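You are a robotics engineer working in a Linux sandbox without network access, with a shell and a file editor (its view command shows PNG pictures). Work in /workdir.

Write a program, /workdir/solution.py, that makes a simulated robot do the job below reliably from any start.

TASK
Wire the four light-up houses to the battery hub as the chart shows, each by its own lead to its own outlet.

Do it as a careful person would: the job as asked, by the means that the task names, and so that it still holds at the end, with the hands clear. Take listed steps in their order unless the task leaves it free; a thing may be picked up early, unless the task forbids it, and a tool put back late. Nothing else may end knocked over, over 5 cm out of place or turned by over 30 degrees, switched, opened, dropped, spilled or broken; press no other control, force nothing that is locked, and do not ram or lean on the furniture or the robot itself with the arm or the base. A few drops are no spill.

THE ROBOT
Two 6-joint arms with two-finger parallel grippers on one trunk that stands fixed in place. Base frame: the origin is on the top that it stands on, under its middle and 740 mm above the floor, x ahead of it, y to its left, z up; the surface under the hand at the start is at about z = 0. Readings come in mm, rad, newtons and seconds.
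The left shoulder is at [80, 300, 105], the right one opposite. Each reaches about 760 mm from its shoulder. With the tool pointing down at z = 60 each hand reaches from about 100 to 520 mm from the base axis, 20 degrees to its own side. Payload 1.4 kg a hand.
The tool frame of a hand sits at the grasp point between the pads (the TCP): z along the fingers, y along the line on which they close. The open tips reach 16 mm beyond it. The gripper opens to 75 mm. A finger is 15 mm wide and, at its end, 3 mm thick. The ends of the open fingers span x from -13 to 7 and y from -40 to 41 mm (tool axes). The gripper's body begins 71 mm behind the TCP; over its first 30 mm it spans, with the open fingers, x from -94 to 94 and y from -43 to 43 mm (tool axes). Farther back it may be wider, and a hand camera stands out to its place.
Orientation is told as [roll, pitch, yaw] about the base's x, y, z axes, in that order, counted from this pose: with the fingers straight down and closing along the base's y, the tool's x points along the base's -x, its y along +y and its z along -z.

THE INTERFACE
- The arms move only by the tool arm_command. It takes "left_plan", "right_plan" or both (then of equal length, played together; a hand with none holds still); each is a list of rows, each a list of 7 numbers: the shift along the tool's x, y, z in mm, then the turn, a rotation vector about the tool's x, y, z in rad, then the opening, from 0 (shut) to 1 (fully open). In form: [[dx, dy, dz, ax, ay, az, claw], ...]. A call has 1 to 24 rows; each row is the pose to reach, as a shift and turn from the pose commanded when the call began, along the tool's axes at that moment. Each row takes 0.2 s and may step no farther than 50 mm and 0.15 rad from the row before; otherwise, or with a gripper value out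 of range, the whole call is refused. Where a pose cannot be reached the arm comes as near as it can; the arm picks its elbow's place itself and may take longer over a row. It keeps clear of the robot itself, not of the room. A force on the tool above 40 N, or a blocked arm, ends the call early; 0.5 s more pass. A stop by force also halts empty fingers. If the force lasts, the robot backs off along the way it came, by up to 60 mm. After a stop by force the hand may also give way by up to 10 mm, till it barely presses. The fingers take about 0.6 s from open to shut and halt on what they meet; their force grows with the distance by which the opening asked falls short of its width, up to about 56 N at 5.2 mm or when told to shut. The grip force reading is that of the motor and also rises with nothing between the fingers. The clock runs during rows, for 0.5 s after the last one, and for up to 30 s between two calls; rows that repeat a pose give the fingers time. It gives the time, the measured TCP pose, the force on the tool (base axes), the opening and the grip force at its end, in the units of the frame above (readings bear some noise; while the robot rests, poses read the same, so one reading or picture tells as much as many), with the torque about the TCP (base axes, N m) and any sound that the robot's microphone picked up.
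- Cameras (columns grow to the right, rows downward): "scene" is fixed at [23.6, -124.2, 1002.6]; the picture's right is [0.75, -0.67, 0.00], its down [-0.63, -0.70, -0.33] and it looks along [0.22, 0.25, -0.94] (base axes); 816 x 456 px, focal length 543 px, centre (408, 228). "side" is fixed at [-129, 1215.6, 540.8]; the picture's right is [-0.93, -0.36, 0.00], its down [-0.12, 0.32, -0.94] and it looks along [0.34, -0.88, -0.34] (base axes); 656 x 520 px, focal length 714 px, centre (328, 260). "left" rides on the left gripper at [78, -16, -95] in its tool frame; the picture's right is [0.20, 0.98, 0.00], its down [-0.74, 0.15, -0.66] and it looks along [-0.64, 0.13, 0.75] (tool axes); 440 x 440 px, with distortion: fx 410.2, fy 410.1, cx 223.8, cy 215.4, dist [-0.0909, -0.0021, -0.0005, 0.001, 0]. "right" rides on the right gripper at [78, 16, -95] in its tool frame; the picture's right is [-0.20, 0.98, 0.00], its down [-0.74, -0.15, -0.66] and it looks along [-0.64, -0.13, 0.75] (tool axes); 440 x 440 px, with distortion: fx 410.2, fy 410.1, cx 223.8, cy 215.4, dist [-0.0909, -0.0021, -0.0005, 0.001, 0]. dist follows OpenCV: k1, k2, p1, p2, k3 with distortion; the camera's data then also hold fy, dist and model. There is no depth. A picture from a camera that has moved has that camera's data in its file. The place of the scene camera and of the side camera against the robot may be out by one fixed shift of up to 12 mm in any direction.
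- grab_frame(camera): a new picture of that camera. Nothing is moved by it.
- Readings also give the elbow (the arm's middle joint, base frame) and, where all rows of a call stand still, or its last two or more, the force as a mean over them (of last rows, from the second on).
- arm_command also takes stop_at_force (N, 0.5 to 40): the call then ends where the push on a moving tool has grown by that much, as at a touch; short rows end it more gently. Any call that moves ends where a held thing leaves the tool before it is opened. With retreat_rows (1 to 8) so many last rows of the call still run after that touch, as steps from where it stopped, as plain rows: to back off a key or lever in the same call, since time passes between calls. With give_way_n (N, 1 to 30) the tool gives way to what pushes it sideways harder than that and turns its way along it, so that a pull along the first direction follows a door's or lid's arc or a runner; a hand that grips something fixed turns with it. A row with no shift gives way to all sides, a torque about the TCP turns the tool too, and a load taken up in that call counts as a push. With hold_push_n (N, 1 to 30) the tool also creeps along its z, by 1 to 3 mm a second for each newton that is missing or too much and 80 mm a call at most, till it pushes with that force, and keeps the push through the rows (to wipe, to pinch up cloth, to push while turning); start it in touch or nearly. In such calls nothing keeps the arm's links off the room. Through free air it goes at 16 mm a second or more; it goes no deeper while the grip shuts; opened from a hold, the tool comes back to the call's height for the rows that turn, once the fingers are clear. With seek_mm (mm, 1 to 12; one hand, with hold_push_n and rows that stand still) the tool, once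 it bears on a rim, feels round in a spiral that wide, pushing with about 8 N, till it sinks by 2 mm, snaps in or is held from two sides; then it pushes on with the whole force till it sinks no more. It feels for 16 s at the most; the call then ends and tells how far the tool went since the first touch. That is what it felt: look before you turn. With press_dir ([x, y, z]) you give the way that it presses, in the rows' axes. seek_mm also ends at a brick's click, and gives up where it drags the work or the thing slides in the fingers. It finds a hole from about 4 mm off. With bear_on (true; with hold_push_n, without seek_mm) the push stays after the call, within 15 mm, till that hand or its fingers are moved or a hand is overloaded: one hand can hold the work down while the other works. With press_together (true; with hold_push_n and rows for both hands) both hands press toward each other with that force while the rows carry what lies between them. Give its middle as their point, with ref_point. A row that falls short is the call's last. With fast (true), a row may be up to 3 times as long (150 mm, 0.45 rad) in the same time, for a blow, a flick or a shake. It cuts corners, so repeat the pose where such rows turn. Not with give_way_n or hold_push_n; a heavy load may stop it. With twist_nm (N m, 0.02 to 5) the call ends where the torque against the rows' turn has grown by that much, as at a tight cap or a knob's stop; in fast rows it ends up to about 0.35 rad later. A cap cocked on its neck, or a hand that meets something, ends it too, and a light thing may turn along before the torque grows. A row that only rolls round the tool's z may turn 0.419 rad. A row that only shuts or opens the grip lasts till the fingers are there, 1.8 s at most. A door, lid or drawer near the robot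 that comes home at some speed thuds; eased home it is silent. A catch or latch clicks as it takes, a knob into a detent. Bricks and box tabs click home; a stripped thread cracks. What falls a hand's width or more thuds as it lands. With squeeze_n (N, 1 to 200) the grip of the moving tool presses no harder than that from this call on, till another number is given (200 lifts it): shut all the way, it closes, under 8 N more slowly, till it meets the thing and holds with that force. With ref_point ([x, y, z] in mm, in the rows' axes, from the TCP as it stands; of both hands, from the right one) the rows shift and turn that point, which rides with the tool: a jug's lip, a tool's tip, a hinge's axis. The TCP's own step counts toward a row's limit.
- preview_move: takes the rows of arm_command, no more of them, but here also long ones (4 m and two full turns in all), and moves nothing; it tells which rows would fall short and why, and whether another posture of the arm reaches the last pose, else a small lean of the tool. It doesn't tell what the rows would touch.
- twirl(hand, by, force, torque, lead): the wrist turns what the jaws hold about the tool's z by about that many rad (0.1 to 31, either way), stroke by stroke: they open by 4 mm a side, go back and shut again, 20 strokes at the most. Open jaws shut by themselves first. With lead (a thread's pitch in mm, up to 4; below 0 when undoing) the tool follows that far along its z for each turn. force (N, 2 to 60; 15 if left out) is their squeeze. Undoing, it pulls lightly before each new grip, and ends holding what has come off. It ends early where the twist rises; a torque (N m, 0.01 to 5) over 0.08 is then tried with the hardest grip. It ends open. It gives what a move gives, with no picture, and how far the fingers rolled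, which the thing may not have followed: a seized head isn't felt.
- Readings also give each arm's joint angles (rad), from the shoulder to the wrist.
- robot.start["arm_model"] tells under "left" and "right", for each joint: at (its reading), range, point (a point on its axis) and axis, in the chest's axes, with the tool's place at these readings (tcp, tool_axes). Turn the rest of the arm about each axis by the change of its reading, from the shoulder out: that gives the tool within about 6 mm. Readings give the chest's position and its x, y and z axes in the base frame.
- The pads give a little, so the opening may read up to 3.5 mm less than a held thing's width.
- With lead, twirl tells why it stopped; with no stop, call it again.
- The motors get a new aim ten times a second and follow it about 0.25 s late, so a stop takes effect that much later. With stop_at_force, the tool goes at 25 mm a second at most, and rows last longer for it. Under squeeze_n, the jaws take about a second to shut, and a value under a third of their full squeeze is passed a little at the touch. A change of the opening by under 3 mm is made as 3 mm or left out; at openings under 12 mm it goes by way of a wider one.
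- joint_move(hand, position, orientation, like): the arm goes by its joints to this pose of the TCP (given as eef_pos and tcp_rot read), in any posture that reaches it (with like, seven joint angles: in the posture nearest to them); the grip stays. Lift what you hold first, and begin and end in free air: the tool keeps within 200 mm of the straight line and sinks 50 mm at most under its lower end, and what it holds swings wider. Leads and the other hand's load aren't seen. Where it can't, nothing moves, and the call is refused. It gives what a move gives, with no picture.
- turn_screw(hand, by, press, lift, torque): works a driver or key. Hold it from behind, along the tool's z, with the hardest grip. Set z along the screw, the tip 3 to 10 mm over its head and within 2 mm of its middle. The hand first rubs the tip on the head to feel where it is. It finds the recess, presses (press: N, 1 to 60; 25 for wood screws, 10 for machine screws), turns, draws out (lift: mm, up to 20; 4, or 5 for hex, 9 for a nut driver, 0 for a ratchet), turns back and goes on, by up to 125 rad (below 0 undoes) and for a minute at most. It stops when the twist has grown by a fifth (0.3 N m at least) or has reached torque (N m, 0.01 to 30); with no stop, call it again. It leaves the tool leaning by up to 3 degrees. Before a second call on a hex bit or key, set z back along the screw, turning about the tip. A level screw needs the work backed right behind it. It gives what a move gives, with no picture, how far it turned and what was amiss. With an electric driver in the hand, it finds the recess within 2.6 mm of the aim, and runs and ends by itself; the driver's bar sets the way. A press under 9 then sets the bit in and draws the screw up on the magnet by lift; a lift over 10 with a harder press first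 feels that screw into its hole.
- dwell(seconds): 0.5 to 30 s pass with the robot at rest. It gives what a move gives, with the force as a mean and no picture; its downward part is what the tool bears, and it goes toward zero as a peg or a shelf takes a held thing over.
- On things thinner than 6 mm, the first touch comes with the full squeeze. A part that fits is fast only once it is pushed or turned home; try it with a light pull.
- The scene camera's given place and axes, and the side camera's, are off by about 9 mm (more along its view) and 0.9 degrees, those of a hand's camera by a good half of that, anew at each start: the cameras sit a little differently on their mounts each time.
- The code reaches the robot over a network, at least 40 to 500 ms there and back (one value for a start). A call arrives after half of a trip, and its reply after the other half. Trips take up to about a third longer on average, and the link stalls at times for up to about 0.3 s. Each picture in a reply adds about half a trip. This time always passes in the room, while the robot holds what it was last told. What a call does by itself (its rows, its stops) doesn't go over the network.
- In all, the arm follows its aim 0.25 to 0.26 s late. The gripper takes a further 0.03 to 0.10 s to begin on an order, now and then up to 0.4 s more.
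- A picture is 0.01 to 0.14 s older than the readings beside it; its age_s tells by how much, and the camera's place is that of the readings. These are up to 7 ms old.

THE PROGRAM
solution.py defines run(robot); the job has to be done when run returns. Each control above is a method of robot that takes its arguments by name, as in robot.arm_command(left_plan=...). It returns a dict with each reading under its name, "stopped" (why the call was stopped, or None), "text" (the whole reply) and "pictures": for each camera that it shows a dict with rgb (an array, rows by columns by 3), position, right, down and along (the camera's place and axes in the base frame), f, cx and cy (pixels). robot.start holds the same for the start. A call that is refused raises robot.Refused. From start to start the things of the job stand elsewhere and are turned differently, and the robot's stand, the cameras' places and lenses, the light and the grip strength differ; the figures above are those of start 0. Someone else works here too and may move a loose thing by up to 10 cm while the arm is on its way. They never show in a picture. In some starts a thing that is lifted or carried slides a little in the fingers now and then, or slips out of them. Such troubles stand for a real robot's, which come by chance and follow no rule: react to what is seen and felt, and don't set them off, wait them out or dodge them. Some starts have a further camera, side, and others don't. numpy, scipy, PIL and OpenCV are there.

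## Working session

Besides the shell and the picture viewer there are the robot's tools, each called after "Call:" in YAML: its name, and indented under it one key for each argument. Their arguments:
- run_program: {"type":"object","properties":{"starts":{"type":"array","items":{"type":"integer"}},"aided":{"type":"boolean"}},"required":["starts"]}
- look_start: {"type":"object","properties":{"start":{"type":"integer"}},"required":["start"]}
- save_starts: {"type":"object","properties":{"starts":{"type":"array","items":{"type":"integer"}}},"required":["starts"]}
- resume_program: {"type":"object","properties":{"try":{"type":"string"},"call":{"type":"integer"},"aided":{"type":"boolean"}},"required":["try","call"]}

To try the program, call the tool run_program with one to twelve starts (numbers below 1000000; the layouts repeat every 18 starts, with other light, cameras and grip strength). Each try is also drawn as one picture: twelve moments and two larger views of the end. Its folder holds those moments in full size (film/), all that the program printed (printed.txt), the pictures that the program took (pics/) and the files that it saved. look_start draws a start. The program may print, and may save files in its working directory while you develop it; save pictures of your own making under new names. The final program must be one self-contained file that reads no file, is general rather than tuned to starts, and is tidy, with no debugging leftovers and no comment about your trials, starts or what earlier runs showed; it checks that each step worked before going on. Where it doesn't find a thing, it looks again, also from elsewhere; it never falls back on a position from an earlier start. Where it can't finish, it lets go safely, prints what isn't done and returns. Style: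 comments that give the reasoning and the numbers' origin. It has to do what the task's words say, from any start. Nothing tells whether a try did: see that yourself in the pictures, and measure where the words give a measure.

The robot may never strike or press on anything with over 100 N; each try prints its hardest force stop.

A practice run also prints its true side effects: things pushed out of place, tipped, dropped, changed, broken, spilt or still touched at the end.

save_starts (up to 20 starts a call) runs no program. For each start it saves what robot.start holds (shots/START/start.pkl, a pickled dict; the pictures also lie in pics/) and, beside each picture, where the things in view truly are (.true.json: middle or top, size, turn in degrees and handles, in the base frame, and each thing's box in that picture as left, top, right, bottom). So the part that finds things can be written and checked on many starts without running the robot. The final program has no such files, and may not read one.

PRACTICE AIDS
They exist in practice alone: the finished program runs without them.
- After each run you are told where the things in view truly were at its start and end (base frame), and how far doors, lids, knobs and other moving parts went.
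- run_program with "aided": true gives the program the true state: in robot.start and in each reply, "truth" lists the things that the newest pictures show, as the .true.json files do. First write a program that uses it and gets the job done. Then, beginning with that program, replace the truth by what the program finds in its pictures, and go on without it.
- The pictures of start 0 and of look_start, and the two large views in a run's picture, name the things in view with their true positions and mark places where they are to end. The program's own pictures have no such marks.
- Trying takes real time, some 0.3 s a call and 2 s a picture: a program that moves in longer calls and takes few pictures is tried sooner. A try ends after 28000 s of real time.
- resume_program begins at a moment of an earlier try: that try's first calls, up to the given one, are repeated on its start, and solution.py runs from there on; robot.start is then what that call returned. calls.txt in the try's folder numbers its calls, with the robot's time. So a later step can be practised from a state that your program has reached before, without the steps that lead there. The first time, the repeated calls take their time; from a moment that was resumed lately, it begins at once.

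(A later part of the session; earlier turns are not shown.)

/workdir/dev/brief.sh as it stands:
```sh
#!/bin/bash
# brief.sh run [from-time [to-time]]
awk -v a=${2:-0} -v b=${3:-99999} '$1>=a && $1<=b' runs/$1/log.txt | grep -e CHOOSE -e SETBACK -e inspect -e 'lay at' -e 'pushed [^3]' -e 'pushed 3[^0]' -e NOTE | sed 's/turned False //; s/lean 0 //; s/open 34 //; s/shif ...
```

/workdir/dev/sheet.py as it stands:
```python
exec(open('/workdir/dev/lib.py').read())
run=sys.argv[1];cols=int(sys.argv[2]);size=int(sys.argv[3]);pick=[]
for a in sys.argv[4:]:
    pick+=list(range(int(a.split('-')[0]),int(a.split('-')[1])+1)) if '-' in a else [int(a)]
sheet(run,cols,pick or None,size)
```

Call:
run_program:
  starts: [18,20,14,6,10,4]

```text
start 18: the program ran to its end; ended at 1011 s after 681 calls; force stops 0; side effects: none; picture: runs/017_start18/film.png
truly, at the start (base frame, mm): yellow lead middle [343.0, -20.0, 4.0]; yellow plug middle [265.0, 111.0, 8.0], turned 140.0 degrees; yellow plug middle [318.0, 104.0, 8.0], turned -110.0 degrees; white lead middle [290.0, 341.0, 2.0]; white plug middle [333.0, 200.0, 8.0], turned -78.0 degrees; white plug middle [366.0, 233.0, 8.0], turned -62.0 degrees; red lead middle [363.0, -56.0, 3.0]; red plug middle [356.0, 86.0, 8.0], turned -89.0 degrees; red plug middle [398.0, 75.0, 8.0], turned 49.0 degrees; blue lead middle [162.0, 408.0, 2.0]; blue plug middle [210.0, 269.0, 8.0], turned -66.0 degrees; blue plug middle [242.0, 303.0, 8.0], turned -69.0 degrees; tall turned pedestal middle [405.0, -255.0, 36.0], turned 0.0 degrees; gold deer middle [410.0, -342.0, 28.0], turned -95.0 degrees; short turned pedestal middle [330.0, -265.0, 26.0], turned 0.0 degrees; short turned pedestal middle [330.0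, -342.0, 26.0], turned 0.0 degrees
truly, at the end (base frame, mm): yellow lead middle [352.0, 319.0, 20.0]; yellow plug middle [410.0, 501.0, 32.0], turned -93.0 degrees; yellow plug middle [411.0, 161.0, 32.0], turned 87.0 degrees; white lead middle [318.0, 258.0, 13.0]; white plug middle [411.0, 80.0, 32.0], turned -151.0 degrees; white plug middle [411.0, 399.0, 32.0], turned -123.0 degrees; red lead middle [373.0, 128.0, 12.0]; red plug middle [411.0, 40.0, 32.0], turned 74.0 degrees; red plug middle [411.0, 300.0, 32.0], turned 8.0 degrees; blue lead middle [381.0, -15.0, 20.0]; blue plug middle [411.0, -110.0, 32.0], turned -116.0 degrees; blue plug middle [411.0, 120.0, 32.0], turned -98.0 degrees; gingham village house middle [322.0, -432.0, 53.0], turned -94.0 degrees; checked village house middle [250.0, -432.0, 53.0], turned -91.0 degrees; short turned pedestal middle [330.0, -342.0, 26.0], turned 0.0 degrees; snow roof middle [252.0, -295.0, 24.0], turned -87.0 degrees
blue lead: outlet 2 to the house at y = -109
red lead: outlet 4 to the house at y = 303
white lead: outlet 3 to the house at y = 404
yellow lead: outlet 1 to the house at y = 505
setback: the blue plug is no longer where it was
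setback: the yellow plug is no longer where it was
setback: another cord hangs on the red plug
setback: the blue plug is no longer where it was
all eight plugs are home

start 20: the program ran to its end; ended at 1481 s after 1108 calls; force stops 0; side effects: red lead is still touched; picture: runs/017_start20/film.png
truly, at the start (base frame, mm): yellow lead middle [158.0, -63.0, 2.0]; yellow plug middle [178.0, 84.0, 8.0], turned -109.0 degrees; yellow plug middle [215.0, 56.0, 8.0], turned -88.0 degrees; white lead middle [370.0, 280.0, 3.0]; white plug middle [306.0, 155.0, 8.0], turned -119.0 degrees; white plug middle [352.0, 148.0, 8.0], turned -108.0 degrees; red lead middle [298.0, -97.0, 2.0]; red plug middle [326.0, 48.0, 8.0], turned -104.0 degrees; red plug middle [363.0, 18.0, 8.0], turned -120.0 degrees; blue lead middle [372.0, 378.0, 2.0]; blue plug middle [340.0, 234.0, 8.0], turned -99.0 degrees; blue plug middle [385.0, 247.0, 8.0], turned -102.0 degrees; tall turned pedestal middle [405.0, -305.0, 36.0], turned 0.0 degrees; short turned pedestal middle [330.0, -315.0, 26.0], turned 0.0 degrees; lamp post middle [490.0, -298.0, 41.0], turned 0.0 degrees; gold deer middle [410.0, -392.0, 28.0], turned -95.0 degrees
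truly, at the end (base frame, mm): yellow lead middle [308.0, 264.0, 13.0]; yellow plug middle [411.0, 449.0, 32.0], turned 5.0 degrees; yellow plug middle [411.0, 110.0, 32.0], turned 89.0 degrees; white lead middle [306.0, 207.0, 9.0]; white plug middle [292.0, 172.0, 9.0], turned 145.0 degrees; white plug middle [411.0, 350.0, 32.0], turned 174.0 degrees; red lead middle [117.0, 70.0, 5.0]; red plug middle [184.0, 214.0, 10.0], turned -139.0 degrees; red plug middle [222.0, 98.0, 8.0], turned -108.0 degrees; blue lead middle [343.0, 18.0, 15.0]; blue plug middle [411.0, 70.0, 32.0], turned -93.0 degrees; blue plug middle [411.0, -160.0, 32.0], turned 110.0 degrees; checked village house middle [250.0, -482.0, 53.0], turned -91.0 degrees; snow roof middle [252.0, -345.0, 24.0], turned -87.0 degrees; short turned pedestal middle [330.0, -392.0, 26.0], turned 0.0 degrees; gingham village house middle [322.0, -482.0, 53.0], turned -94.0 degrees
d)
setback: the white plug sits askew in the fingers
setback: another cord hangs on the white plug
setback: the fingers do not get down by the white plug
setback: the fingers do not get down by the white plug
setback: the fingers do not get down by the white plug
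setback: the fingers do not get down by the white plug
setback: the fingers do not get down by the white plug
setback: the fingers do not get down by the white plug
setback: the fingers do not get down by the white plug
setback: the fingers do not get down by the white plug
setback: the fingers do not get down by the yellow plug
setback: the fingers do not get down by the yellow plug
setback: the yellow plug did not find outlet 1
setback: the white plug is no longer where it was
setback: the red plug is no longer where it was
setback: the red plug is no longer where it was
setback: the white plug is no longer where it was
setback: the left arm was held up: row 6 (row 6: the arm would meet the robot's body; short by 7.0 mm and 0.0 rad)
setback: the left arm was held up: row 1 (row 1: the arm would meet the robot's body; short by 9.0 mm and 0.035 rad)
setback: the left arm was held up: row 1 (row 1: the arm would meet the robot's body; short by 10.0 mm and 0.035 rad)
setback: the left arm was held up: row 1 (row 1: the arm would meet the robot's body; short by 10.0 mm and 0.035 rad)
setback: the left arm was held up: row 1 (row 1: the arm would meet the robot's body; short by 10.0 mm and 0.035 rad)
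setback: the left arm was held up: row 1 (row 1: the arm would meet the robot's body; short by 10.0 mm and 0.035 rad)
setback: the left arm was held up: row 1 (row 1: the arm would meet the robot's body; short by 10.0 mm and 0.035 rad)
setback: the left arm was held up: row 1 (row 1: the arm would meet the robot's body; short by 9.0 mm and 0.035 rad)
setback: the left arm was held up: row 1 (row 1: the arm would meet the robot's body; short by 9.0 mm and 0.035 rad)
setback: the left arm was held up: row 1 (row 1: the arm would meet the robot's body; short by 10.0 mm and 0.035 rad)
setback: the left arm was held up: row 1 (row 1: the arm would meet the robot's body; short by 11.0 mm and 0.035 rad)
setback: the left arm was held up: row 1 (row 1: the arm would meet the robot's body; short by 10.0 mm and 0.035 rad)
setback: the left arm was held up: row 1 (row 1: the arm would meet the robot's body; short by 10.0 mm and 0.035 rad)
not done: red lead to outlet 4, red lead to its house, white lead to outlet 3

start 14: the program ran to its end; ended at 1620 s after 929 calls; force stops 0; side effects: none; picture: runs/017_start14/film.png
truly, at the start (base frame, mm): yellow lead middle [181.0, 209.0, 2.0]; yellow plug middle [234.0, 347.0, 8.0], turned -123.0 degrees; yellow plug middle [265.0, 311.0, 8.0], turned -101.0 degrees; white lead middle [374.0, 521.0, 2.0]; white plug middle [317.0, 394.0, 8.0], turned -120.0 degrees; white plug middle [363.0, 386.0, 8.0], turned -126.0 degrees; red lead middle [285.0, 66.0, 2.0]; red plug middle [313.0, 211.0, 8.0], turned -104.0 degrees; red plug middle [349.0, 182.0, 8.0], turned -120.0 degrees; blue lead middle [150.0, 563.0, 2.0]; blue plug middle [190.0, 421.0, 8.0], turned -69.0 degrees; blue plug middle [224.0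, 454.0, 8.0], turned -72.0 degrees; gingham village house middle [322.0, -232.0, 53.0], turned -94.0 degrees; street board middle [463.0, -400.0, 16.0], turned -90.0 degrees; checked village house middle [250.0, -232.0, 53.0], turned -91.0 degrees; gold deer middle [410.0, -142.0, 28.0], turned -95.0 degrees
truly, at the end (base frame, mm): yellow lead middle [308.0, 528.0, 10.0]; yellow plug middle [411.0, 700.0, 32.0], turned 49.0 degrees; yellow plug middle [411.0, 360.0, 32.0], turned 51.0 degrees; white lead middle [335.0, 440.0, 17.0]; white plug middle [411.0, 600.0, 32.0], turned -101.0 degrees; white plug middle [411.0, 280.0, 32.0], turned 90.0 degrees; red lead middle [304.0, 393.0, 14.0]; red plug middle [411.0, 500.0, 32.0], turned 65.0 degrees; red plug middle [410.0, 241.0, 32.0], turned -138.0 degrees; blue lead middle [307.0, 201.0, 13.0]; blue plug middle [411.0, 320.0, 32.0], turned 74.0 degrees; blue plug middle [411.0, 90.0, 32.0], turned -109.0 degrees; green brush tree middle [325.0, -448.0, 43.0], turned -90.0 degrees; green brush tree middle [250.0, -450.0, 43.0], turned -90.0 degrees; gingham village house middle [322.0, -232.0, 53.0], turned -94.0 degrees; checked village house middle [250.0, -232.0, 53.0], turned -91.0 degrees
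blue lead: outlet 2 to the house at y = 78
red lead: outlet 4 to the house at y = 491
white lead: outlet 3 to the house at y = 591
yellow lead: outlet 1 to the house at y = 691
setback: the white plug is no longer where it was
setback: the white plug is not held well: the fingers are 0.0 mm apart
setback: the right arm was held up: row 3 (row 3: the arm would meet the other arm; short by 8.0 mm and 0.0 rad)
setback: the right arm was held up: row 1 (row 1: the arm would meet the other arm; short by 33.0 mm and 0.035 rad)
setback: the right arm was held up: row 3 (row 3: the arm would meet the other arm; short by 13.0 mm and 0.017 rad)
setback: the right arm was held up: row 4 (row 4: the arm would meet the other arm; short by 17.0 mm and 0.017 rad)
setback: the right arm was held up: row 3 (row 3: the arm would meet the other arm; short by 6.0 mm and 0.0 rad)
setback: the right arm was held up: row 3 (row 3: the arm would meet the other arm; short by 5.0 mm and 0.0 rad)
setback: the right arm was held up: row 3 (row 3: the arm would meet the other arm; short by 11.0 mm and 0.017 rad)
setback: the right arm was held up: row 3 (row 3: the arm would meet the other arm; short by 7.0 mm and 0.0 rad)
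setback: the right arm was held up: row 3 (row 3: the arm would meet the other arm; short by 6.0 mm and 0.0 rad)
setback: the right arm was held up: row 3 (row 3: the arm would meet the other arm; short by 3.0 mm and 0.0 rad)
setback: the left arm was held up: row 15 (row 15: the arm would meet the robot's body; short by 3.0 mm and 0.017 rad)
setback: the right arm was held up: row 4 (row 4: the arm would meet the other arm; short by 17.0 mm and 0.0 rad)
setback: the white plug is no longer where it was
setback: the yellow plug is no longer where it was
setback: the left arm was held up: row 4 (row 4: the arm would meet the robot's body; short by 18.0 mm and 0.0 rad)
setback: the red plug is no longer where it was
setback: the blue plug is no longer where it was
setback: the blue plug is no longer where it was
all eight plugs are home

start 6: the program ran to its end; ended at 1420 s after 666 calls; force stops 0; side effects: none; picture: runs/017_start6/film.png
truly, at the start (base frame, mm): yellow lead middle [313.0, -120.0, 3.0]; yellow plug middle [333.0, 23.0, 8.0], turned -68.0 degrees; yellow plug middle [374.0, 0.0, 8.0], turned 24.0 degrees; white lead middle [388.0, 266.0, 2.0]; white plug middle [338.0, 137.0, 8.0], turned -118.0 degrees; white plug middle [384.0, 131.0, 8.0], turned -125.0 degrees; red lead middle [366.0, -199.0, 2.0]; red plug middle [322.0, -58.0, 8.0], turned 89.0 degrees; red plug middle [368.0, -67.0, 8.0], turned -89.0 degrees; blue lead middle [217.0, 313.0, 2.0]; blue plug middle [250.0, 169.0, 8.0], turned -72.0 degrees; blue plug middle [286.0, 200.0, 8.0], turned -74.0 degrees; tall turned pedestal middle [405.0, -355.0, 36.0], turned 0.0 degrees; lamp post middle [490.0, -348.0, 41.0], turned 0.0 degrees; short turned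 pedestal middle [330.0, -365.0, 26.0], turned 0.0 degrees; gold deer middle [410.0, -442.0, 28.0], turned -95.0 degrees
truly, at the end (base frame, mm): yellow lead middle [230.0, -206.0, 5.0]; yellow plug middle [239.0, -68.0, 23.0], turned 153.0 degrees; yellow plug middle [237.0, -74.0, 8.0], turned -157.0 degrees; white lead middle [340.0, 169.0, 14.0]; white plug middle [411.0, 300.0, 32.0], turned -134.0 degrees; white plug middle [411.0, -20.0, 32.0], turned -75.0 degrees; red lead middle [368.0, -205.0, 2.0]; red plug middle [322.0, -58.0, 8.0], turned 3.0 degrees; red plug middle [378.0, -78.0, 8.0], turned -88.0 degrees; blue lead middle [203.0, 295.0, 6.0]; blue plug middle [172.0, 139.0, 10.0], turned -103.0 degrees; blue plug middle [181.0, 189.0, 8.0], turned -97.0 degrees; snow roof middle [252.0, -395.0, 24.0], turned -87.0 degrees; short turned pedestal middle [330.0, -365.0, 26.0], turned 0.0 degrees; short turned pedestal middle [330.0, -442.0, 26.0], turned 0.0 degrees; tall turned pedestal middle [405.0, -355.0, 36.0], turned 0.0 degrees
blue lead: outlet 2 to the house at y = -211
red lead: outlet 4 to the house at y = 198
white lead: outlet 3 to the house at y = 299
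yellow lead: outlet 1 to the house at y = 399
setback: the left arm was held up: row 5 (row 5: the arm would meet the robot's body; short by 3.0 mm and 0.0 rad)
setback: the yellow plug is not held well: the fingers are 5.2 mm apart
setback: the left arm was held up: row 4 (row 4: the arm would meet the other arm; short by 6.0 mm and 0.0 rad)
setback: the left arm was held up: row 11 (row 11: the arm would meet the robot's body; short by 10.0 mm and 0.087 rad)
setback: the left arm was held up: row 23 (row 23: the arm would meet the robot's body; short by 17.0 mm and 0.105 rad)
setback: the left arm was held up: row 14 (row 14: the arm would meet the robot's body; short by 4.0 mm and 0.052 rad)
setback: the left arm was held up: row 1 (row 1: the arm would meet the robot's body; short by 7.0 mm and 0.0 rad)
setback: the left arm was held up: row 1 (row 1: the arm would meet the robot's body; short by 8.0 mm and 0.0 rad)
setback: the left arm was held up: row 1 (row 1: the arm would meet the robot's body; short by 7.0 mm and 0.0 rad)
setback: the left arm was held up: row 1 (row 1: the arm would meet the robot's body; short by 7.0 mm and 0.0 rad)
setback: the left arm was held up: row 1 (row 1: the arm would meet the robot's body; short by 7.0 mm and 0.0 rad)
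setback: the left arm was held up: row 1 (row 1: the arm would meet the robot's body; short by 6.0 mm and 0.0 rad)
setback: the left arm was held up: row 1 (row 1: the arm would meet the robot's body; short by 7.0 mm and 0.0 rad)
setback: the left arm was held up: row 1 (row 1: the arm would meet the robot's body; short by 7.0 mm and 0.0 rad)
setback: the left arm was held up: row 1 (row 1: the arm would meet the robot's body; short by 7.0 mm and 0.0 rad)
setback: the left arm was held up: row 1 (row 1: the arm would meet the robot's body; short by 7.0 mm and 0.0 rad)
setback: the left arm was held up: row 1 (row 1: the arm would meet the robot's body; short by 7.0 mm and 0.0 rad)
not done: blue lead to outlet 2, blue lead to its house, red lead to outlet 4, red lead to its house, yellow lead to outlet 1, yellow lead to its house

start 10: the program ran to its end; ended at 1022 s after 733 calls; force stops 0; side effects: none; picture: runs/017_start10/film.png
truly, at the start (base frame, mm): yellow lead middle [261.0, -269.0, 6.0]; yellow plug middle [245.0, -133.0, 8.0], turned -55.0 degrees; yellow plug middle [291.0, -137.0, 8.0], turned -85.0 degrees; white lead middle [238.0, 194.0, 4.0]; white plug middle [243.0, 49.0, 8.0], turned -80.0 degrees; white plug middle [283.0, 73.0, 8.0], turned -80.0 degrees; red lead middle [375.0, -136.0, 2.0]; red plug middle [339.0, -1.0, 8.0], turned -70.0 degrees; red plug middle [386.0, 0.0, 8.0], turned -66.0 degrees; blue lead middle [285.0, 323.0, 2.0]; blue plug middle [217.0, 192.0, 8.0], turned -111.0 degrees; blue plug middle [264.0, 193.0, 8.0], turned 73.0 degrees; tall turned pedestal middle [405.0, -355.0, 36.0], turned 0.0 degrees; lamp post middle [490.0, -348.0, 41.0], turned 0.0 degrees; short turned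 pedestal middle [330.0, -365.0, 26.0], turned 0.0 degrees; gold deer middle [410.0, -442.0, 28.0], turned -95.0 degrees
truly, at the end (base frame, mm): yellow lead middle [312.0, 220.0, 10.0]; yellow plug middle [411.0, 400.0, 32.0], turned 78.0 degrees; yellow plug middle [411.0, 60.0, 32.0], turned 17.0 degrees; white lead middle [302.0, 147.0, 9.0]; white plug middle [411.0, -20.0, 32.0], turned -122.0 degrees; white plug middle [411.0, 300.0, 32.0], turned -140.0 degrees; red lead middle [327.0, 75.0, 13.0]; red plug middle [411.0, -60.0, 32.0], turned -65.0 degrees; red plug middle [411.0, 200.0, 32.0], turned 43.0 degrees; blue lead middle [306.0, -93.0, 11.0]; blue plug middle [411.0, 20.0, 32.0], turned -87.0 degrees; blue plug middle [411.0, -210.0, 32.0], turned 103.0 degrees; short turned pedestal middle [330.0, -365.0, 26.0], turned 0.0 degrees; snow roof middle [252.0, -395.0, 24.0], turned -87.0 degrees; short turned pedestal middle [330.0, -442.0, 26.0], turned 0.0 degrees; tall turned pedestal middle [405.0, -355.0, 36.0], turned 0.0 degrees
blue lead: outlet 2 to the house at y = -213
red lead: outlet 4 to the house at y = 198
white lead: outlet 3 to the house at y = 299
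yellow lead: outlet 1 to the house at y = 402
setback: the red plug is no longer where it was
setback: the red plug needs another grip
setback: the red plug is not held well: the fingers are 19.4 mm apart
setback: the yellow plug did not find outlet 1
setback: the yellow plug is no longer where it was
setback: the blue plug did not find outlet 2
all eight plugs are home

start 4: the program ran to its end; ended at 831 s after 497 calls; force stops 0; side effects: none; picture: runs/017_start4/film.png
truly, at the start (base frame, mm): yellow lead middle [315.0, -165.0, 3.0]; yellow plug middle [220.0, -53.0, 8.0], turned -49.0 degrees; yellow plug middle [265.0, -43.0, 8.0], turned -62.0 degrees; white lead middle [287.0, 194.0, 2.0]; white plug middle [233.0, 57.0, 8.0], turned -117.0 degrees; white plug middle [279.0, 63.0, 8.0], turned -100.0 degrees; red lead middle [358.0, -71.0, 2.0]; red plug middle [348.0, 76.0, 8.0], turned -109.0 degrees; red plug middle [390.0, 57.0, 8.0], turned -75.0 degrees; blue lead middle [257.0, 361.0, 2.0]; blue plug middle [209.0, 222.0, 8.0], turned -104.0 degrees; blue plug middle [255.0, 229.0, 8.0], turned -107.0 degrees; tall turned pedestal middle [405.0, -355.0, 36.0], turned 0.0 degrees; lamp post middle [490.0, -348.0, 41.0], turned 0.0 degrees; short turned pedestal middle [330.0, -365.0, 26.0], turned 0.0 degrees; gold deer middle [410.0, -442.0, 28.0], turned -95.0 degrees
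truly, at the end (base frame, mm): yellow lead middle [313.0, 220.0, 9.0]; yellow plug middle [411.0, 400.0, 32.0], turned 37.0 degrees; yellow plug middle [411.0, 60.0, 32.0], turned -11.0 degrees; white lead middle [344.0, 158.0, 15.0]; white plug middle [411.0, -20.0, 32.0], turned -50.0 degrees; white plug middle [411.0, 300.0, 32.0], turned -159.0 degrees; red lead middle [291.0, 61.0, 12.0]; red plug middle [411.0, 200.0, 32.0], turned 66.0 degrees; red plug middle [411.0, -60.0, 32.0], turned -81.0 degrees; blue lead middle [315.0, 59.0, 20.0]; blue plug middle [411.0, 21.0, 32.0], turned -158.0 degrees; blue plug middle [414.0, -24.0, 12.0], turned -5.0 degrees; snow roof middle [252.0, -395.0, 24.0], turned -87.0 degrees; short turned pedestal middle [330.0, -365.0, 26.0], turned 0.0 degrees; short turned pedestal middle [330.0, -442.0, 26.0], turned 0.0 degrees; tall turned pedestal middle [405.0, -355.0, 36.0], turned 0.0 degrees
blue lead: outlet 2 to the house at y = -210
red lead: outlet 4 to the house at y = 201
white lead: outlet 3 to the house at y = 302
yellow lead: outlet 1 to the house at y = 402
setback: the red plug is no longer where it was
setback: the blue plug is no longer where it was
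setback: no clear way for the left hand
setback: no clear way for the left hand
setback: no clear way for the left hand
setback: no clear way for the left hand
setback: no clear way for the left hand
setback: no clear way for the left hand
setback: no clear way for the left hand
setback: no clear way for the left hand
setback: no clear way for the left hand
setback: no clear way for the left hand
setback: no clear way for the left hand
setback: no clear way for the left hand
setback: no clear way for the left hand
setback: no clear way for the left hand
setback: no clear way for the left hand
setback: no clear way for the left hand
setback: no clear way for the left hand
setback: no clear way for the left hand
setback: no clear way for the left hand
not done: blue lead to its house
```

```bash
cd /workdir; dev/brief.sh 017_start4 | tail -22; grep -n -m1 "no clear way" runs/017_start4/log.txt; L=$(grep -n -m1 "no clear way" runs/017_start4/log.txt | cut -d: -f1); sed -n "$((L-22)),$((L+3))p" runs/017_start4/log.txt | cut -c1-150; echo; dev/brief.sh 017_start6 | cut -c1-125 | head -50
```

```text
 426 v101 lay at [260. -40. 7.5] 17
 440 v102 CHOOSE yellow [253. -37. 14] 18 left its house 2.3
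 453 v103 NOTE cords [11. 12. 12. 13. 14. 15. 16. 17] landing 0
 500 v117 inspect yellow its house [1.2 0.2 -0.6] [1.9 0.6 0.7] support 0.98 86 inside 1.0
 500 v117 NOTE orders [('rb', 0.0), ('br', 0.0)]
 500 v117 CHOOSE red [173. 96. 8] 130 right outlet 4 2.7
 513 v118 NOTE cords [10. 11] landing -5
 573 v137 inspect red outlet 4 [0.3 0. 0.4] [0.8 0.1 0.4] support 0.99 83 inside 1.0
 573 v137 CHOOSE red [146. -68. 6] 139 right None 4.9
 585 v138 SETBACK the red plug is no longer where it was
 585 v138 CHOOSE red [126. -67. 8] 160 right None 5.0
 612 v149 lay at [280. -80. 7.5] -52
 638 v150 CHOOSE red [280. -77. 9] -50 left its house 2.3
 706 v171 inspect red its house [1.4 -0.1 -0.7] [1.1 0.2 1. ] support 1.0 88 inside 1.0
 706 v171 NOTE orders [('b', 0.0)]
 706 v171 CHOOSE blue [207. 223. 7] -100 left outlet 2 2.4
 763 v185 pushed 36
 766 v186 pushed 42
 772 v188 inspect blue outlet 2 [-0.5 0.5 0.5] [-1.8 -0. -1.9] support 0.87 87 inside 1.0
 772 v188 CHOOSE blue [176. 165. 8] -103 left None 4.6
 782 v189 SETBACK the blue plug is no longer where it was
 830 v199 SETBACK no clear way for the left hand
460:  830 v199 SETBACK no clear way for the left hand
  782 v189 SETBACK the blue plug is no longer where it was
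  790 v189   travel left 2 legs to [146. 161. 134] miss [-1.6  0.6 -2. ]
  790 v190  hunt blue [180.  160.    7.5] True
  794 v190   travel left 1 legs to [247.  22. 134] miss [0.1 1.1 2.4]
  794 v191  hunt blue [280.   20.    7.5] True
  797 v191   travel left 1 legs to [171.  37. 134] miss [1.5 -1.6 -3.2]
  797 v192  hunt blue [200.   20.    7.5] True
  803 v192   travel left 1 legs to [208. 329. 134] miss [2.1 -2.8 -0. ]
  803 v193  hunt blue [220.  360.    7.5] True
  803 v193  hunt blue [160.  300.    7.5] False
  809 v193   travel left 1 legs to [109.  93. 134] miss [1.2  0.3 -2.8]
  809 v194  hunt blue [140.   80.    7.5] True
  813 v194   travel left 1 legs to [255. 257. 134] miss [0.6 0.3 2.2]
  813 v195  hunt blue [280.  280.    7.5] True
  818 v195   travel left 1 legs to [169. -107.  134] miss [2.6 2.  2.2]
  818 v196  hunt blue [200.  -120.     7.5] True
  822 v196   travel left 1 legs to [349. 128. 134] miss [-0.2  1.   0.8]
  822 v197  hunt blue [380.  140.    7.5] True
  826 v197   travel left 1 legs to [332. -100.  128] miss [0.7 -1.2  3.5]
  826 v198  hunt blue [380.  -120.     7.5] True
  830 v198   travel left 1 legs to [106. -86. 138] miss [0.2  1.1 -5.1]
  830 v199  hunt blue [120.  -80.    7.5] True
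  830 v199 SETBACK no clear way for the left hand
  830 v199 SETBACK no clear way for the left hand
  830 v199 SETBACK no clear way for the left hand
  830 v199 SETBACK no clear way for the left hand

 91 v15 NOTE orders [('wyrb', 9.3), ('yrbw', 9.4), ('yrwb', 9.5), ('ywrb', 10.0)]
 91 v15 CHOOSE blue [296. 203. 8] -68 left None 3.9
 109 v20 lay at [200. 200. 7.5] -103
 124 v21 CHOOSE blue [260. 171. 8] -69 left None 4.2
 144 v27 lay at [180. 140. 7.5] -103
 159 v28 CHOOSE yellow [380. 6. 8] 88 right None 3.6
 174 v29 NOTE cords [10. 11] landing -5
 190 v35 lay at [260. -40. 7.5] 86
 204 v36 CHOOSE yellow [344. 25. 7] 80 right None 3.6
 228 v45 lay at [240. -80. 7.5] 86
 242 v46 CHOOSE white [350. 133. 9] -117 left its house 1.0
 313 v65 inspect white its house [0.2 0.3 0.1] [0.4 0.1 -0.3] support 1.0 98 inside 1.0
 313 v65 CHOOSE white [395. 133. 7] -118 left outlet 3 2.4
 372 v80 inspect white outlet 3 [0.3 0.1 0.2] [-0.1 0.2 -0.5] support 1.0 97 inside 1.0
 532 v110 NOTE orders [('yrb', 0.0), ('ryb', 0.0), ('rby', 1.9), ('ybr', 6.6)]
 665 v130 SETBACK the left arm was held up: row 5 (row 5: the arm would meet the robot's body; short by 3.0 mm and 0.0 rad)
 707 v138 CHOOSE yellow [259. -91. 8] 91 right lean 0.3 open 26 outlet 1 6.6
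 744 v148 SETBACK the yellow plug is not held well: the fingers are 5.2 mm apart
 771 v151 SETBACK the left arm was held up: row 4 (row 4: the arm would meet the other arm; short by 6.0 mm and 0.0 rad)
 938 v176 SETBACK the left arm was held up: row 11 (row 11: the arm would meet the robot's body; short by 10.0 mm and 0.087 r
 1256 v228 SETBACK the left arm was held up: row 23 (row 23: the arm would meet the robot's body; short by 17.0 mm and 0.105 
 1404 v252 SETBACK the left arm was held up: row 14 (row 14: the arm would meet the robot's body; short by 4.0 mm and 0.052 r
 1405 v252 SETBACK the left arm was held up: row 1 (row 1: the arm would meet the robot's body; short by 7.0 mm and 0.0 rad)
 1406 v252 SETBACK the left arm was held up: row 1 (row 1: the arm would meet the robot's body; short by 8.0 mm and 0.0 rad)
 1408 v252 SETBACK the left arm was held up: row 1 (row 1: the arm would meet the robot's body; short by 7.0 mm and 0.0 rad)
 1411 v252 SETBACK the left arm was held up: row 1 (row 1: the arm would meet the robot's body; short by 6.0 mm and 0.0 rad)
 1412 v252 SETBACK the left arm was held up: row 1 (row 1: the arm would meet the robot's body; short by 7.0 mm and 0.0 rad)
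```

```bash
cd /workdir && for r in 017_start6 017_start20 017_start14; do echo $r; grep -B2 -e "robot's body" -e "other arm" runs/$r/log.txt | grep -v "^--" | uniq -f2 | cut -c1-120 | head -24; done; grep -i -m3 "body" runs/017_start6/calls.txt | cut -c1-400; python3 dev/sheet.py 017_start6 4 400 34 35 44 45 138 139 147 148
```

```text
017_start6
  657 v130  hunt yellow [320.   20.    7.5] True
  657 v130    note red [[384,-79, 7], 98, 0.92, 45), [329,-60, 7], 100, 0.81, 40)]
  665 v130 SETBACK the left arm was held up: row 5 (row 5: the arm would meet the robot's body; short by 3.0 mm and 0.0 
  760 v151  hunt yellow [240.  -300.     7.5] True
  764 v151   travel right 1 legs to [290. -380.  190] miss [0.4  1.2 -0.5]
  771 v151 SETBACK the left arm was held up: row 4 (row 4: the arm would meet the other arm; short by 6.0 mm and 0.0 rad
  932 v176    note red [[333,-59, 7], 98, 0.91, 32)]
  932 v176    note blue [[184,141,11], -113, 0.98, 72), [193,191,11], -100, 0.86, 74)]
  938 v176 SETBACK the left arm was held up: row 11 (row 11: the arm would meet the robot's body; short by 10.0 mm and 0
 1250 v227   travel left 1 legs to [118. -100.  137] miss [-2.6 -1.7  5.5]
 1250 v228  hunt yellow [100.  -160.     7.5] True
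 1256 v228 SETBACK the left arm was held up: row 23 (row 23: the arm would meet the robot's body; short by 17.0 mm and 0
 1400 v252  hunt yellow [140.  500.    7.5] True
 1400 v252  hunt yellow [100.  360.    7.5] False
 1404 v252 SETBACK the left arm was held up: row 14 (row 14: the arm would meet the robot's body; short by 4.0 mm and 0.
 1405 v252 SETBACK the left arm was held up: row 1 (row 1: the arm would meet the robot's body; short by 7.0 mm and 0.0 
 1406 v252 SETBACK the left arm was held up: row 1 (row 1: the arm would meet the robot's body; short by 8.0 mm and 0.0 
 1408 v252 SETBACK the left arm was held up: row 1 (row 1: the arm would meet the robot's body; short by 7.0 mm and 0.0 
 1411 v252 SETBACK the left arm was held up: row 1 (row 1: the arm would meet the robot's body; short by 6.0 mm and 0.0 
 1412 v252 SETBACK the left arm was held up: row 1 (row 1: the arm would meet the robot's body; short by 7.0 mm and 0.0 
017_start20
  607 v170   travel left 1 legs to [372.  40. 129] miss [-1.9 -0.6 -2.3]
  607 v171  hunt white [400.    0.    7.5] True
  613 v171 SETBACK the left arm was held up: row 18 (row 18: the arm would meet the robot's body; short by 27.0 mm and 0
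  662 v182   travel right 1 legs to [268. -234.  140] miss [-0.8  0.4 -2.5]
  662 v183  hunt white [300.  -240.     7.5] True
  669 v183 SETBACK the right arm was held up: row 4 (row 4: the arm would meet the other arm; short by 5.0 mm and 0.0 ra
 1464 v438   travel left 1 legs to [148. 532. 135] miss [6.1  1.9 -2.7]
 1464 v439  hunt white [160.  560.    7.5] True
 1466 v439 SETBACK the left arm was held up: row 6 (row 6: the arm would meet the robot's body; short by 7.0 mm and 0.0 
 1467 v439 SETBACK the left arm was held up: row 1 (row 1: the arm would meet the robot's body; short by 9.0 mm and 0.03
 1468 v439 SETBACK the left arm was held up: row 1 (row 1: the arm would meet the robot's body; short by 10.0 mm and 0.0
 1473 v439 SETBACK the left arm was held up: row 1 (row 1: the arm would meet the robot's body; short by 9.0 mm and 0.03
 1475 v439 SETBACK the left arm was held up: row 1 (row 1: the arm would meet the robot's body; short by 10.0 mm and 0.0
 1476 v439 SETBACK the left arm was held up: row 1 (row 1: the arm would meet the robot's body; short by 11.0 mm and 0.0
 1477 v439 SETBACK the left arm was held up: row 1 (row 1: the arm would meet the robot's body; short by 10.0 mm and 0.0
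017_start14
  414 v90   hunt white [140.  280.    7.5] True
  414 v90     note yellow [[232,266,-6], 63, 0.94, 45)]
  416 v90  SETBACK the right arm was held up: row 3 (row 3: the arm would meet the other arm; short by 8.0 mm and 0.0 ra
  454 v98     note blue [[191,506, 5], -17, 0.95, 60), [183,431, 6], -72, 0.92, 61)]
  458 v98    travel left 1 legs to [290. 380. 190] miss [-0.5 -0.6  1.3]
  464 v98  SETBACK the right arm was held up: row 1 (row 1: the arm would meet the other arm; short by 33.0 mm and 0.035
  492 v104    note yellow [[257,241, 9], 39, 0.81, 33)]
  498 v104   travel left 1 legs to [290. 380. 190] miss [0.4 -0.2 -0.8]
  505 v104 SETBACK the right arm was held up: row 3 (row 3: the arm would meet the other arm; short by 13.0 mm and 0.017
  533 v110    note red [[345,174, 9], 71, 0.83, 35), [311,203, 7], 71, 0.81, 31)]
  538 v110   travel left 1 legs to [290. 380. 190] miss [-0.7 -0.  -0.4]
  546 v110 SETBACK the right arm was held up: row 4 (row 4: the arm would meet the other arm; short by 17.0 mm and 0.017
  574 v116    note yellow [[257,240, 8], 39, 0.8, 32)]
  579 v116   travel left 1 legs to [290. 380. 190] miss [0.6  0.6 -0.2]
  586 v116 SETBACK the right arm was held up: row 3 (row 3: the arm would meet the other arm; short by 6.0 mm and 0.0 ra
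  614 v122    note red [[345,173, 7], 71, 0.84, 36), [311,202, 6], 70, 0.82, 33)]
  620 v122   travel left 1 legs to [290. 380. 190] miss [-0.6  1.2 -0.5]
  627 v122 SETBACK the right arm was held up: row 3 (row 3: the arm would meet the other arm; short by 5.0 mm and 0.0 ra
  655 v128    note red [[346,173, 7], 70, 0.83, 34)]
  661 v128   travel left 1 legs to [290. 380. 190] miss [-0.6 -0.6  0.3]
  668 v128 SETBACK the right arm was held up: row 3 (row 3: the arm would meet the other arm; short by 11.0 mm and 0.017
  696 v134    note red [[346,173, 7], 71, 0.85, 36), [310,203, 7], 71, 0.81, 31)]
  702 v134   travel left 1 legs to [290. 380. 190] miss [0.  0.7 0.4]
  709 v134 SETBACK the right arm was held up: row 3 (row 3: the arm would meet the other arm; short by 7.0 mm and 0.0 ra
```

View /workdir/dev/t.png

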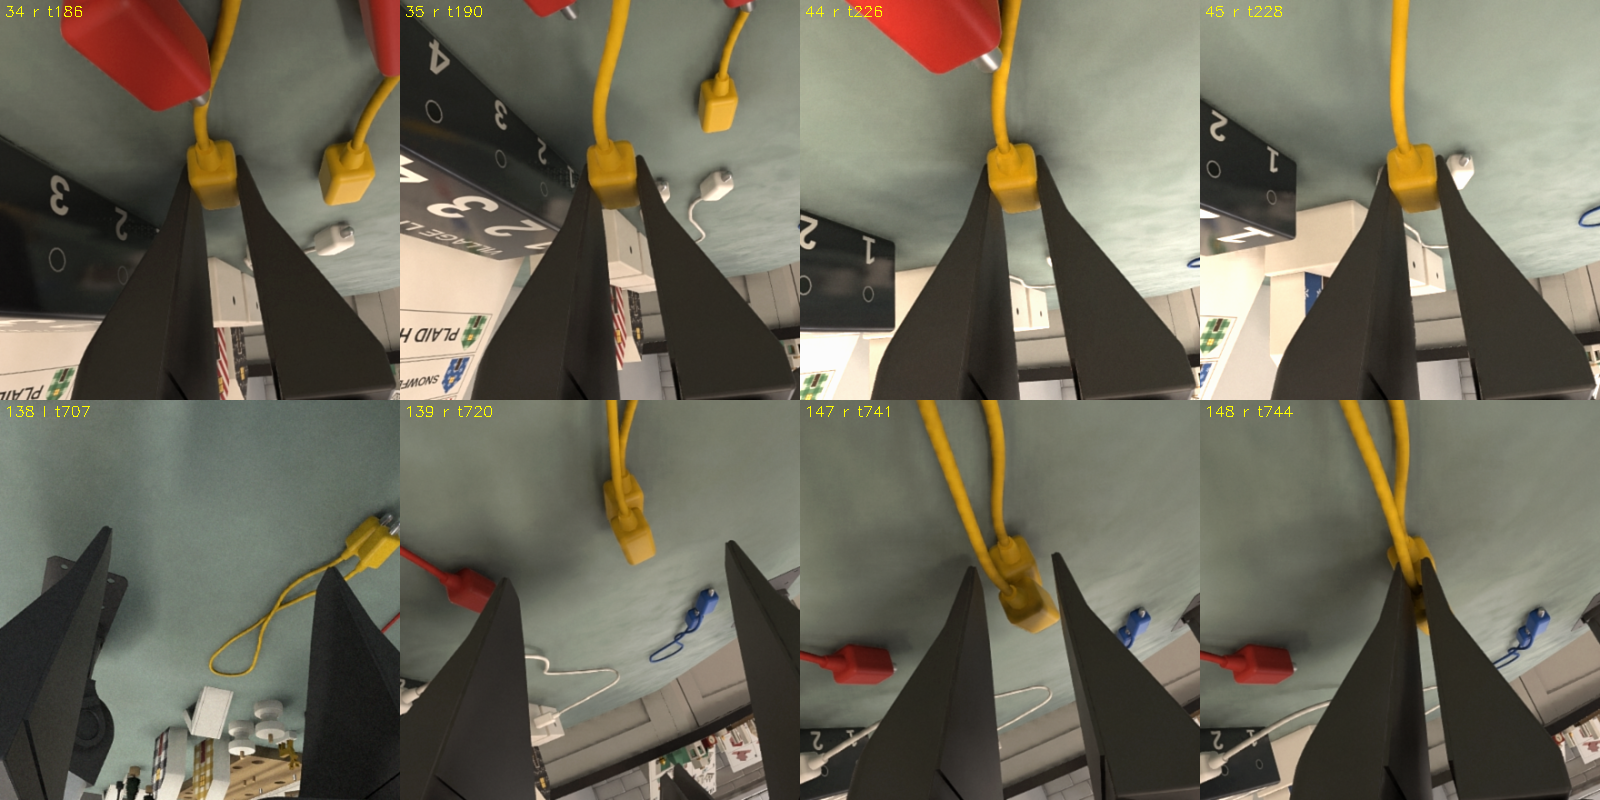

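```bash
cd /workdir && dev/brief.sh 017_start20 | cut -c1-120 | head -64
```

```text
 76 v15 NOTE orders [('bwyr', 6.6), ('bwry', 7.9), ('wyrb', 8.8), ('yrbw', 10.5)]
 76 v15 CHOOSE red [370. 15. 6] 67 right None 3.4
 93 v23 lay at [160. 0. 7.5] 86
 106 v24 CHOOSE red [337. 47. 6] 70 right None 3.6
 113 v25 NOTE cords [11. 12] landing 0
 122 v29 lay at [160. -100. 7.5] 34
 145 v32 CHOOSE yellow [225. 55. 7] 73 right None 4.4
 158 v37 lay at [180. 140. 7.5] 86
 179 v39 CHOOSE blue [351. 233. 7] -94 left outlet 2 1.2
 223 v55 inspect blue outlet 2 [0.1 0. 0.5] [1.5 -0.3 -1. ] support 0.73 91 inside 0.75
 223 v55 CHOOSE blue [399. 244. 6] -95 left lean 0.15 open 26 None 4.2
 231 v56 SETBACK the blue plug is no longer where it was
 231 v56 CHOOSE blue [363. 212. 5] -22 left None 3.5
 250 v62 lay at [340. 0. 7.5] -17
 262 v63 CHOOSE white [350. 35. 17] -158 left tilt 0.1 None 4.0
 271 v64 SETBACK the white plug is no longer where it was
 276 v65 CHOOSE white [352. 37. 13] -170 left tilt 0.1 turned True None 4.3
 297 v73 lay at [260. 160. 7.5] -103
 322 v76 CHOOSE blue [349. -3. 7] -37 right its house 1.5
 364 v90 inspect blue its house [1. -0.6 -0.6] [-2.7 0.3 0.3] support 0.92 91 inside 1.0
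 364 v90 NOTE orders [('wyr', 0.0), ('wry', 2.5), ('ywr', 4.3), ('yrw', 5.0)]
 364 v90 CHOOSE white [416. 165. 8] -26 left its house 0.6
 403 v103 SETBACK the white plug did not find its house
 403 v103 lay at [360. 220. 7.5] -17
 415 v104 CHOOSE white [341. 219. 8] -17 left its house 0.9
 454 v123 SETBACK the white plug did not find its house
 454 v123 lay at [360. 260. 7.5] -17
 465 v124 CHOOSE white [341. 259. 8] -16 left open 26 its house 1.5
 498 v139 SETBACK the white plug did not find its house
 504 v140 CHOOSE white [360. 338. 8] 24 left open 26 its house 1.7
 545 v160 SETBACK the white plug did not find its house
 553 v161 CHOOSE white [264. 180. 18] -95 left its house 2.5
 563 v162 SETBACK the white plug is no longer where it was
 613 v171 SETBACK the left arm was held up: row 18 (row 18: the arm would meet the robot's body; short by 27.0 mm and 0.
 669 v183 SETBACK the right arm was held up: row 4 (row 4: the arm would meet the other arm; short by 5.0 mm and 0.0 rad
 686 v187 CHOOSE white [356. 335. 8] 28 left open 26 its house 1.2
 711 v198 SETBACK the white plug sits askew in the fingers
 711 v198 lay at [340. 360. 7.5] 0
 719 v199 CHOOSE white [324. 359. 9] 32 left open 26 its house 2.1
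 765 v222 inspect white its house [-1.6 -0.1 0. ] [0.4 -1.3 0.7] support 0.96 93 inside 1.0
 765 v222 CHOOSE white [355. 74. 9] 167 left turned True None 3.8
 780 v228 SETBACK another cord hangs on the white plug
 780 v228 lay at [240. 100. 7.5] 103
 804 v231 CHOOSE white [233. 89. 14] 83 right outlet 3 2.5
 829 v240 SETBACK the fingers do not get down by the white plug
 837 v241 CHOOSE white [231. 88. 14] 83 right open 26 outlet 3 3.1
 854 v250 SETBACK the fingers do not get down by the white plug
 861 v251 CHOOSE white [232. 86. 15] 82 right open 26 outlet 3 3.8
 877 v260 SETBACK the fingers do not get down by the white plug
 884 v261 CHOOSE white [238. 88. 11] 81 right open 26 outlet 3 4.4
 901 v270 SETBACK the fingers do not get down by the white plug
 908 v271 CHOOSE white [232. 87. 14] 83 right tilt 0.3 None 5.1
 926 v281 SETBACK the fingers do not get down by the white plug
 933 v282 CHOOSE white [234. 86. 14] 82 right outlet 3 3.6
 949 v291 SETBACK the fingers do not get down by the white plug
 956 v292 CHOOSE white [238. 88. 11] 82 right open 26 outlet 3 2.9
 973 v301 SETBACK the fingers do not get down by the white plug
 980 v302 CHOOSE white [232. 86. 15] 82 right open 26 outlet 3 5.9
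 996 v311 SETBACK the fingers do not get down by the white plug
 1002 v312 NOTE orders [('ywr', 0.0), ('wyr', 0.0), ('wry', 2.5), ('yrw', 5.1)]
 1002 v312 CHOOSE yellow [190. 83. 11] 65 right outlet 1 2.9
 1020 v321 SETBACK the fingers do not get down by the yellow plug
 1027 v322 CHOOSE yellow [190. 83. 10] 66 right outlet 1 2.9
 1040 v329 SETBACK the fingers do not get down by the yellow plug
```

View /workdir/runs/017_start20/film.png

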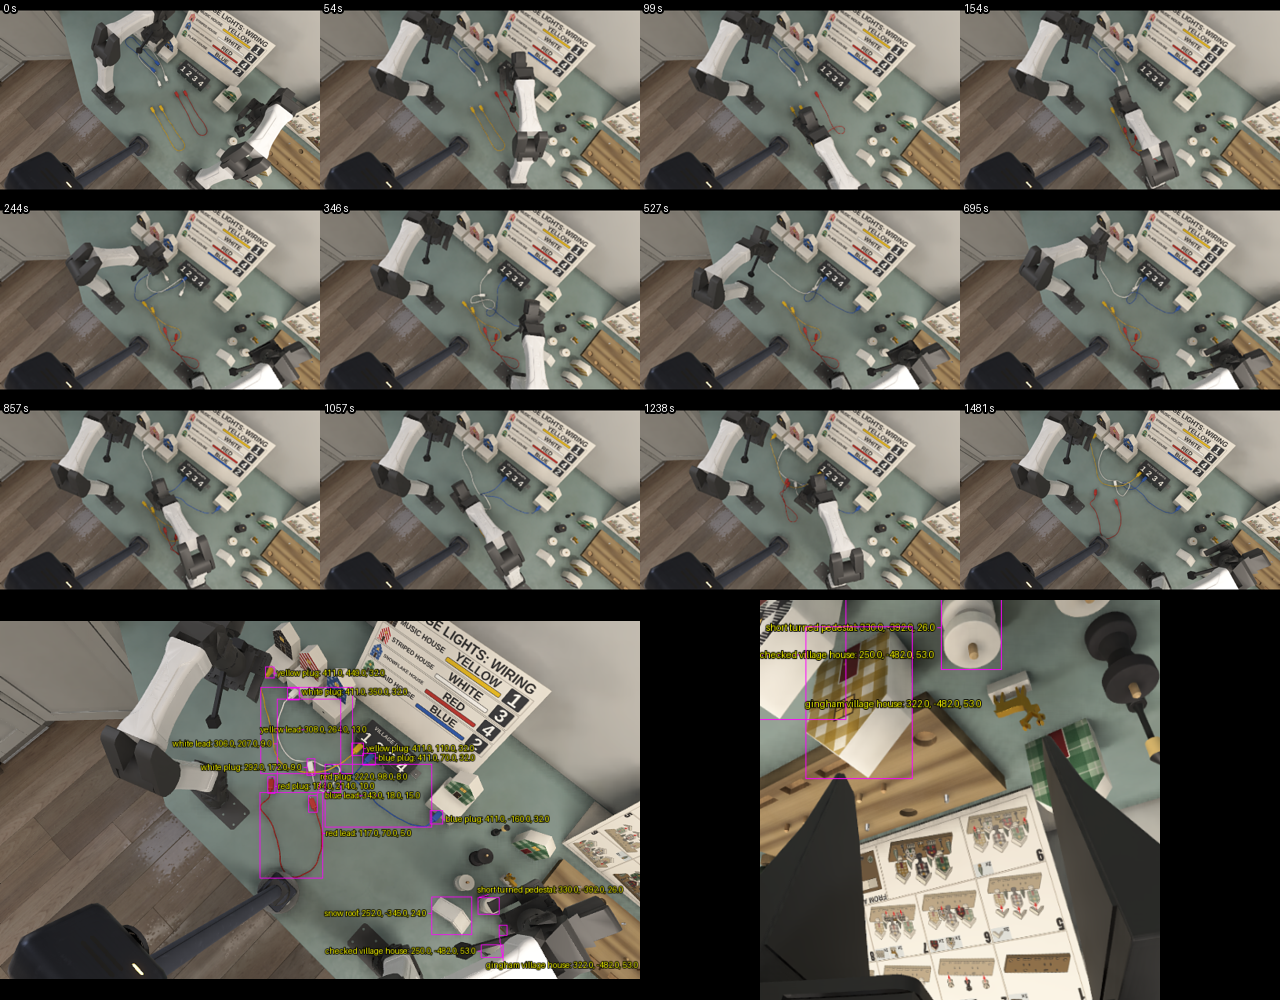

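```bash
cd /workdir && awk '($1>=364 && $1<=404) || ($1>=804 && $1<=838)' runs/017_start20/log.txt | grep -v -e sight -e note | cut -c1-140; python3 dev/sheet.py 017_start20 4 400 91 95 97 102 116 122 232 234 239 240 313 320
```

```text
  364 v90    inspect blue its house [1.  -0.6 -0.6] [-2.7  0.3  0.3] support 0.92 91 inside 1.0
  364 v90  NOTE orders [('wyr', 0.0), ('wry', 2.5), ('ywr', 4.3), ('yrw', 5.0)]
  364 v90  CHOOSE white [416. 165.   8] -26 left tilt 0.5 turned False lean 0 open 34 shift 0.0 its house 0.6
  368 v90    travel right 1 legs to [290. -380.  190] miss [-1.3  4.8 -0.5]
  372 v90    travel left 2 legs to [397. 175.  65] miss [-6.1 -5.  -5.1]
  379 v92       fit [400.6 158.2   7.8] 16 0.96 70
  379 v92     down 19 0 miss [4.8 3.6 6. ] [-0.3 -1.2 -0.3] [-12. -38.   4.  27.  -5.  36]
  380 v93       fit [401.4 159.3   7.8] 16 0.95 69
  380 v93     down 19 0 miss [5.8 0.5 4.8] [-0.4 -1.3 -0.3] [-17. -38.  -4.  27.  -6.  36]
  382 v94       fit [401.7 159.5   8.4] 16 0.97 70
  382 v94     down 19 0 miss [1.7  2.3 -0.7] [0.4 -0.  -0.4] [-14. -38.  -6.  27.  -6.  36]
  383 v95       fit [400.6 159.3   8.2] 17 0.91 74
  383 v95     down 0 0 miss [0.7 2.7 1.6] [0.3 -0.1 -0.2] [-14. -38.  -6.  23.  -3.  36]
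  384 v96       fit [400.9 159.8   8. ] 17 0.91 74
  384 v96     down 0 0 miss [2.2 0.9 2.6] [-0.1 -0.3 -0.1] [-17. -38.  -6.  23.  -4.  34]
  386 v97       fit [401.1 159.5   8.5] 16 0.91 74
  386 v97     down 0 0 miss [1.5 1.1 0.3] [0.3 -0.1 -0.2] [-17. -38.  -6.  23.  -4.  34]
  388 v98      hold [2.5 -0.   0.1] [1.3 0.6 0.2] w 14.3 known 0.51 best 0.93 85
  389 v99      hold [4.2  0.  -0.9] [1.5  0.8 -0.3] w 14.0 known 0.64 best 0.69 85
  395 v99    travel left 3 legs to [311. 352.  71] miss [-8.4 -2.6 -6.2]
  395 v100     hold [3. -0. -0] [1.  3.  0.3] w 14.0 known 0.78 best 0.81 84
  397 v101    tip [-53.   -1.7  -0.5] [-0.9  0.8  0.7]
  399 v102    tip [-30.3  -3.6 -14.6] [-1.1  2.1  0.8]
  401 v103    tip [-21.1  -2.9 -15. ] [-0.9  2.3  0.5]
  403 v103 SETBACK the white plug did not find its house
  403 v103   lay at [360.  220.    7.5] -17
  804 v230   travel left 1 legs to [230.  97. 135] miss [-0.8  0.6  0.2]
  804 v231  hunt white [260.  100.    7.5] True
  804 v231 CHOOSE white [233.  89.  14] 83 right tilt 0.5 turned False lean 0 open 34 shift 0.0 outlet 3 2.5
  808 v231   travel left 1 legs to [290. 380. 190] miss [0.7 -1.1 -2.1]
  816 v231   travel right 2 legs to [231.  66.  69] miss [-4.1 -2.9  5.1]
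  818 v233      fit [234.8  87.3  12.4] 82 0.97 73
  818 v233    down 19 0 miss [0.8 -2.9 -5. ] [-8.7 -0.1 -0.2] [-25. -40.  -8.  38.   0.  36]
  820 v234      fit [234.   88.5  13.5] 83 0.97 74
  820 v234    down 19 0 miss [-0.4   3.1 -11.1] [-3.   1.3  0.4] [-12. -40.  -7.  38.  -4.  36]
  822 v235      fit [233.4  88.5  12.2] 83 0.97 76
  822 v235    down 19 0 miss [-1.1  1.7 -4.5] [-1.2  0.4  0.4] [-12. -40.  -8.  38.  -2.  36]
  823 v236      fit [234.   88.8  13. ] 83 0.97 76
  823 v236    down 19 0 miss [0.4 1.7 0.3] [-0.7  0.1  0.5] [-12. -40.  -6.  38.  -4.  36]
  825 v237      fit [234.   89.1  11.2] 83 0.95 78
  825 v237    down 0 0 miss [-1.9  2.5 -8.2] [-0.1  1.1  0.6] [-12. -40.  -7.  38.  -3.  36]
  826 v238      fit [234.   89.3  11.2] 83 0.96 77
  826 v238    down 0 0 miss [-1.7  0.8 -7.9] [0.1 1.  0.6] [-12. -40.  -8.  38.  -2.  36]
  828 v239      fit [233.6  89.6  11.4] 83 0.95 78
  828 v239    down 0 0 miss [-1.3  0.4 -6.7] [-0.1  1.1  0.5] [-12. -40.  -7.  38.  -4.  36]
  829 v240      fit [234.6  89.   11.6] 83 0.95 76
  829 v240    down 0 0 miss [0.6  0.2 -6.4] [-0.2  0.5  0.6] [-12. -40.  -7.  38.  -4.  28]
  829 v240 SETBACK the fingers do not get down by the white plug
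  837 v240   travel right 1 legs to [217.  57. 140] miss [-1.4 -2.9  8.2]
  837 v241  hunt white [240.   80.    7.5] True
  837 v241 CHOOSE white [231.  88.  14] 83 right tilt 0.5 turned False lean 0 open 26 shift 0.0 outlet 3 3.1
```

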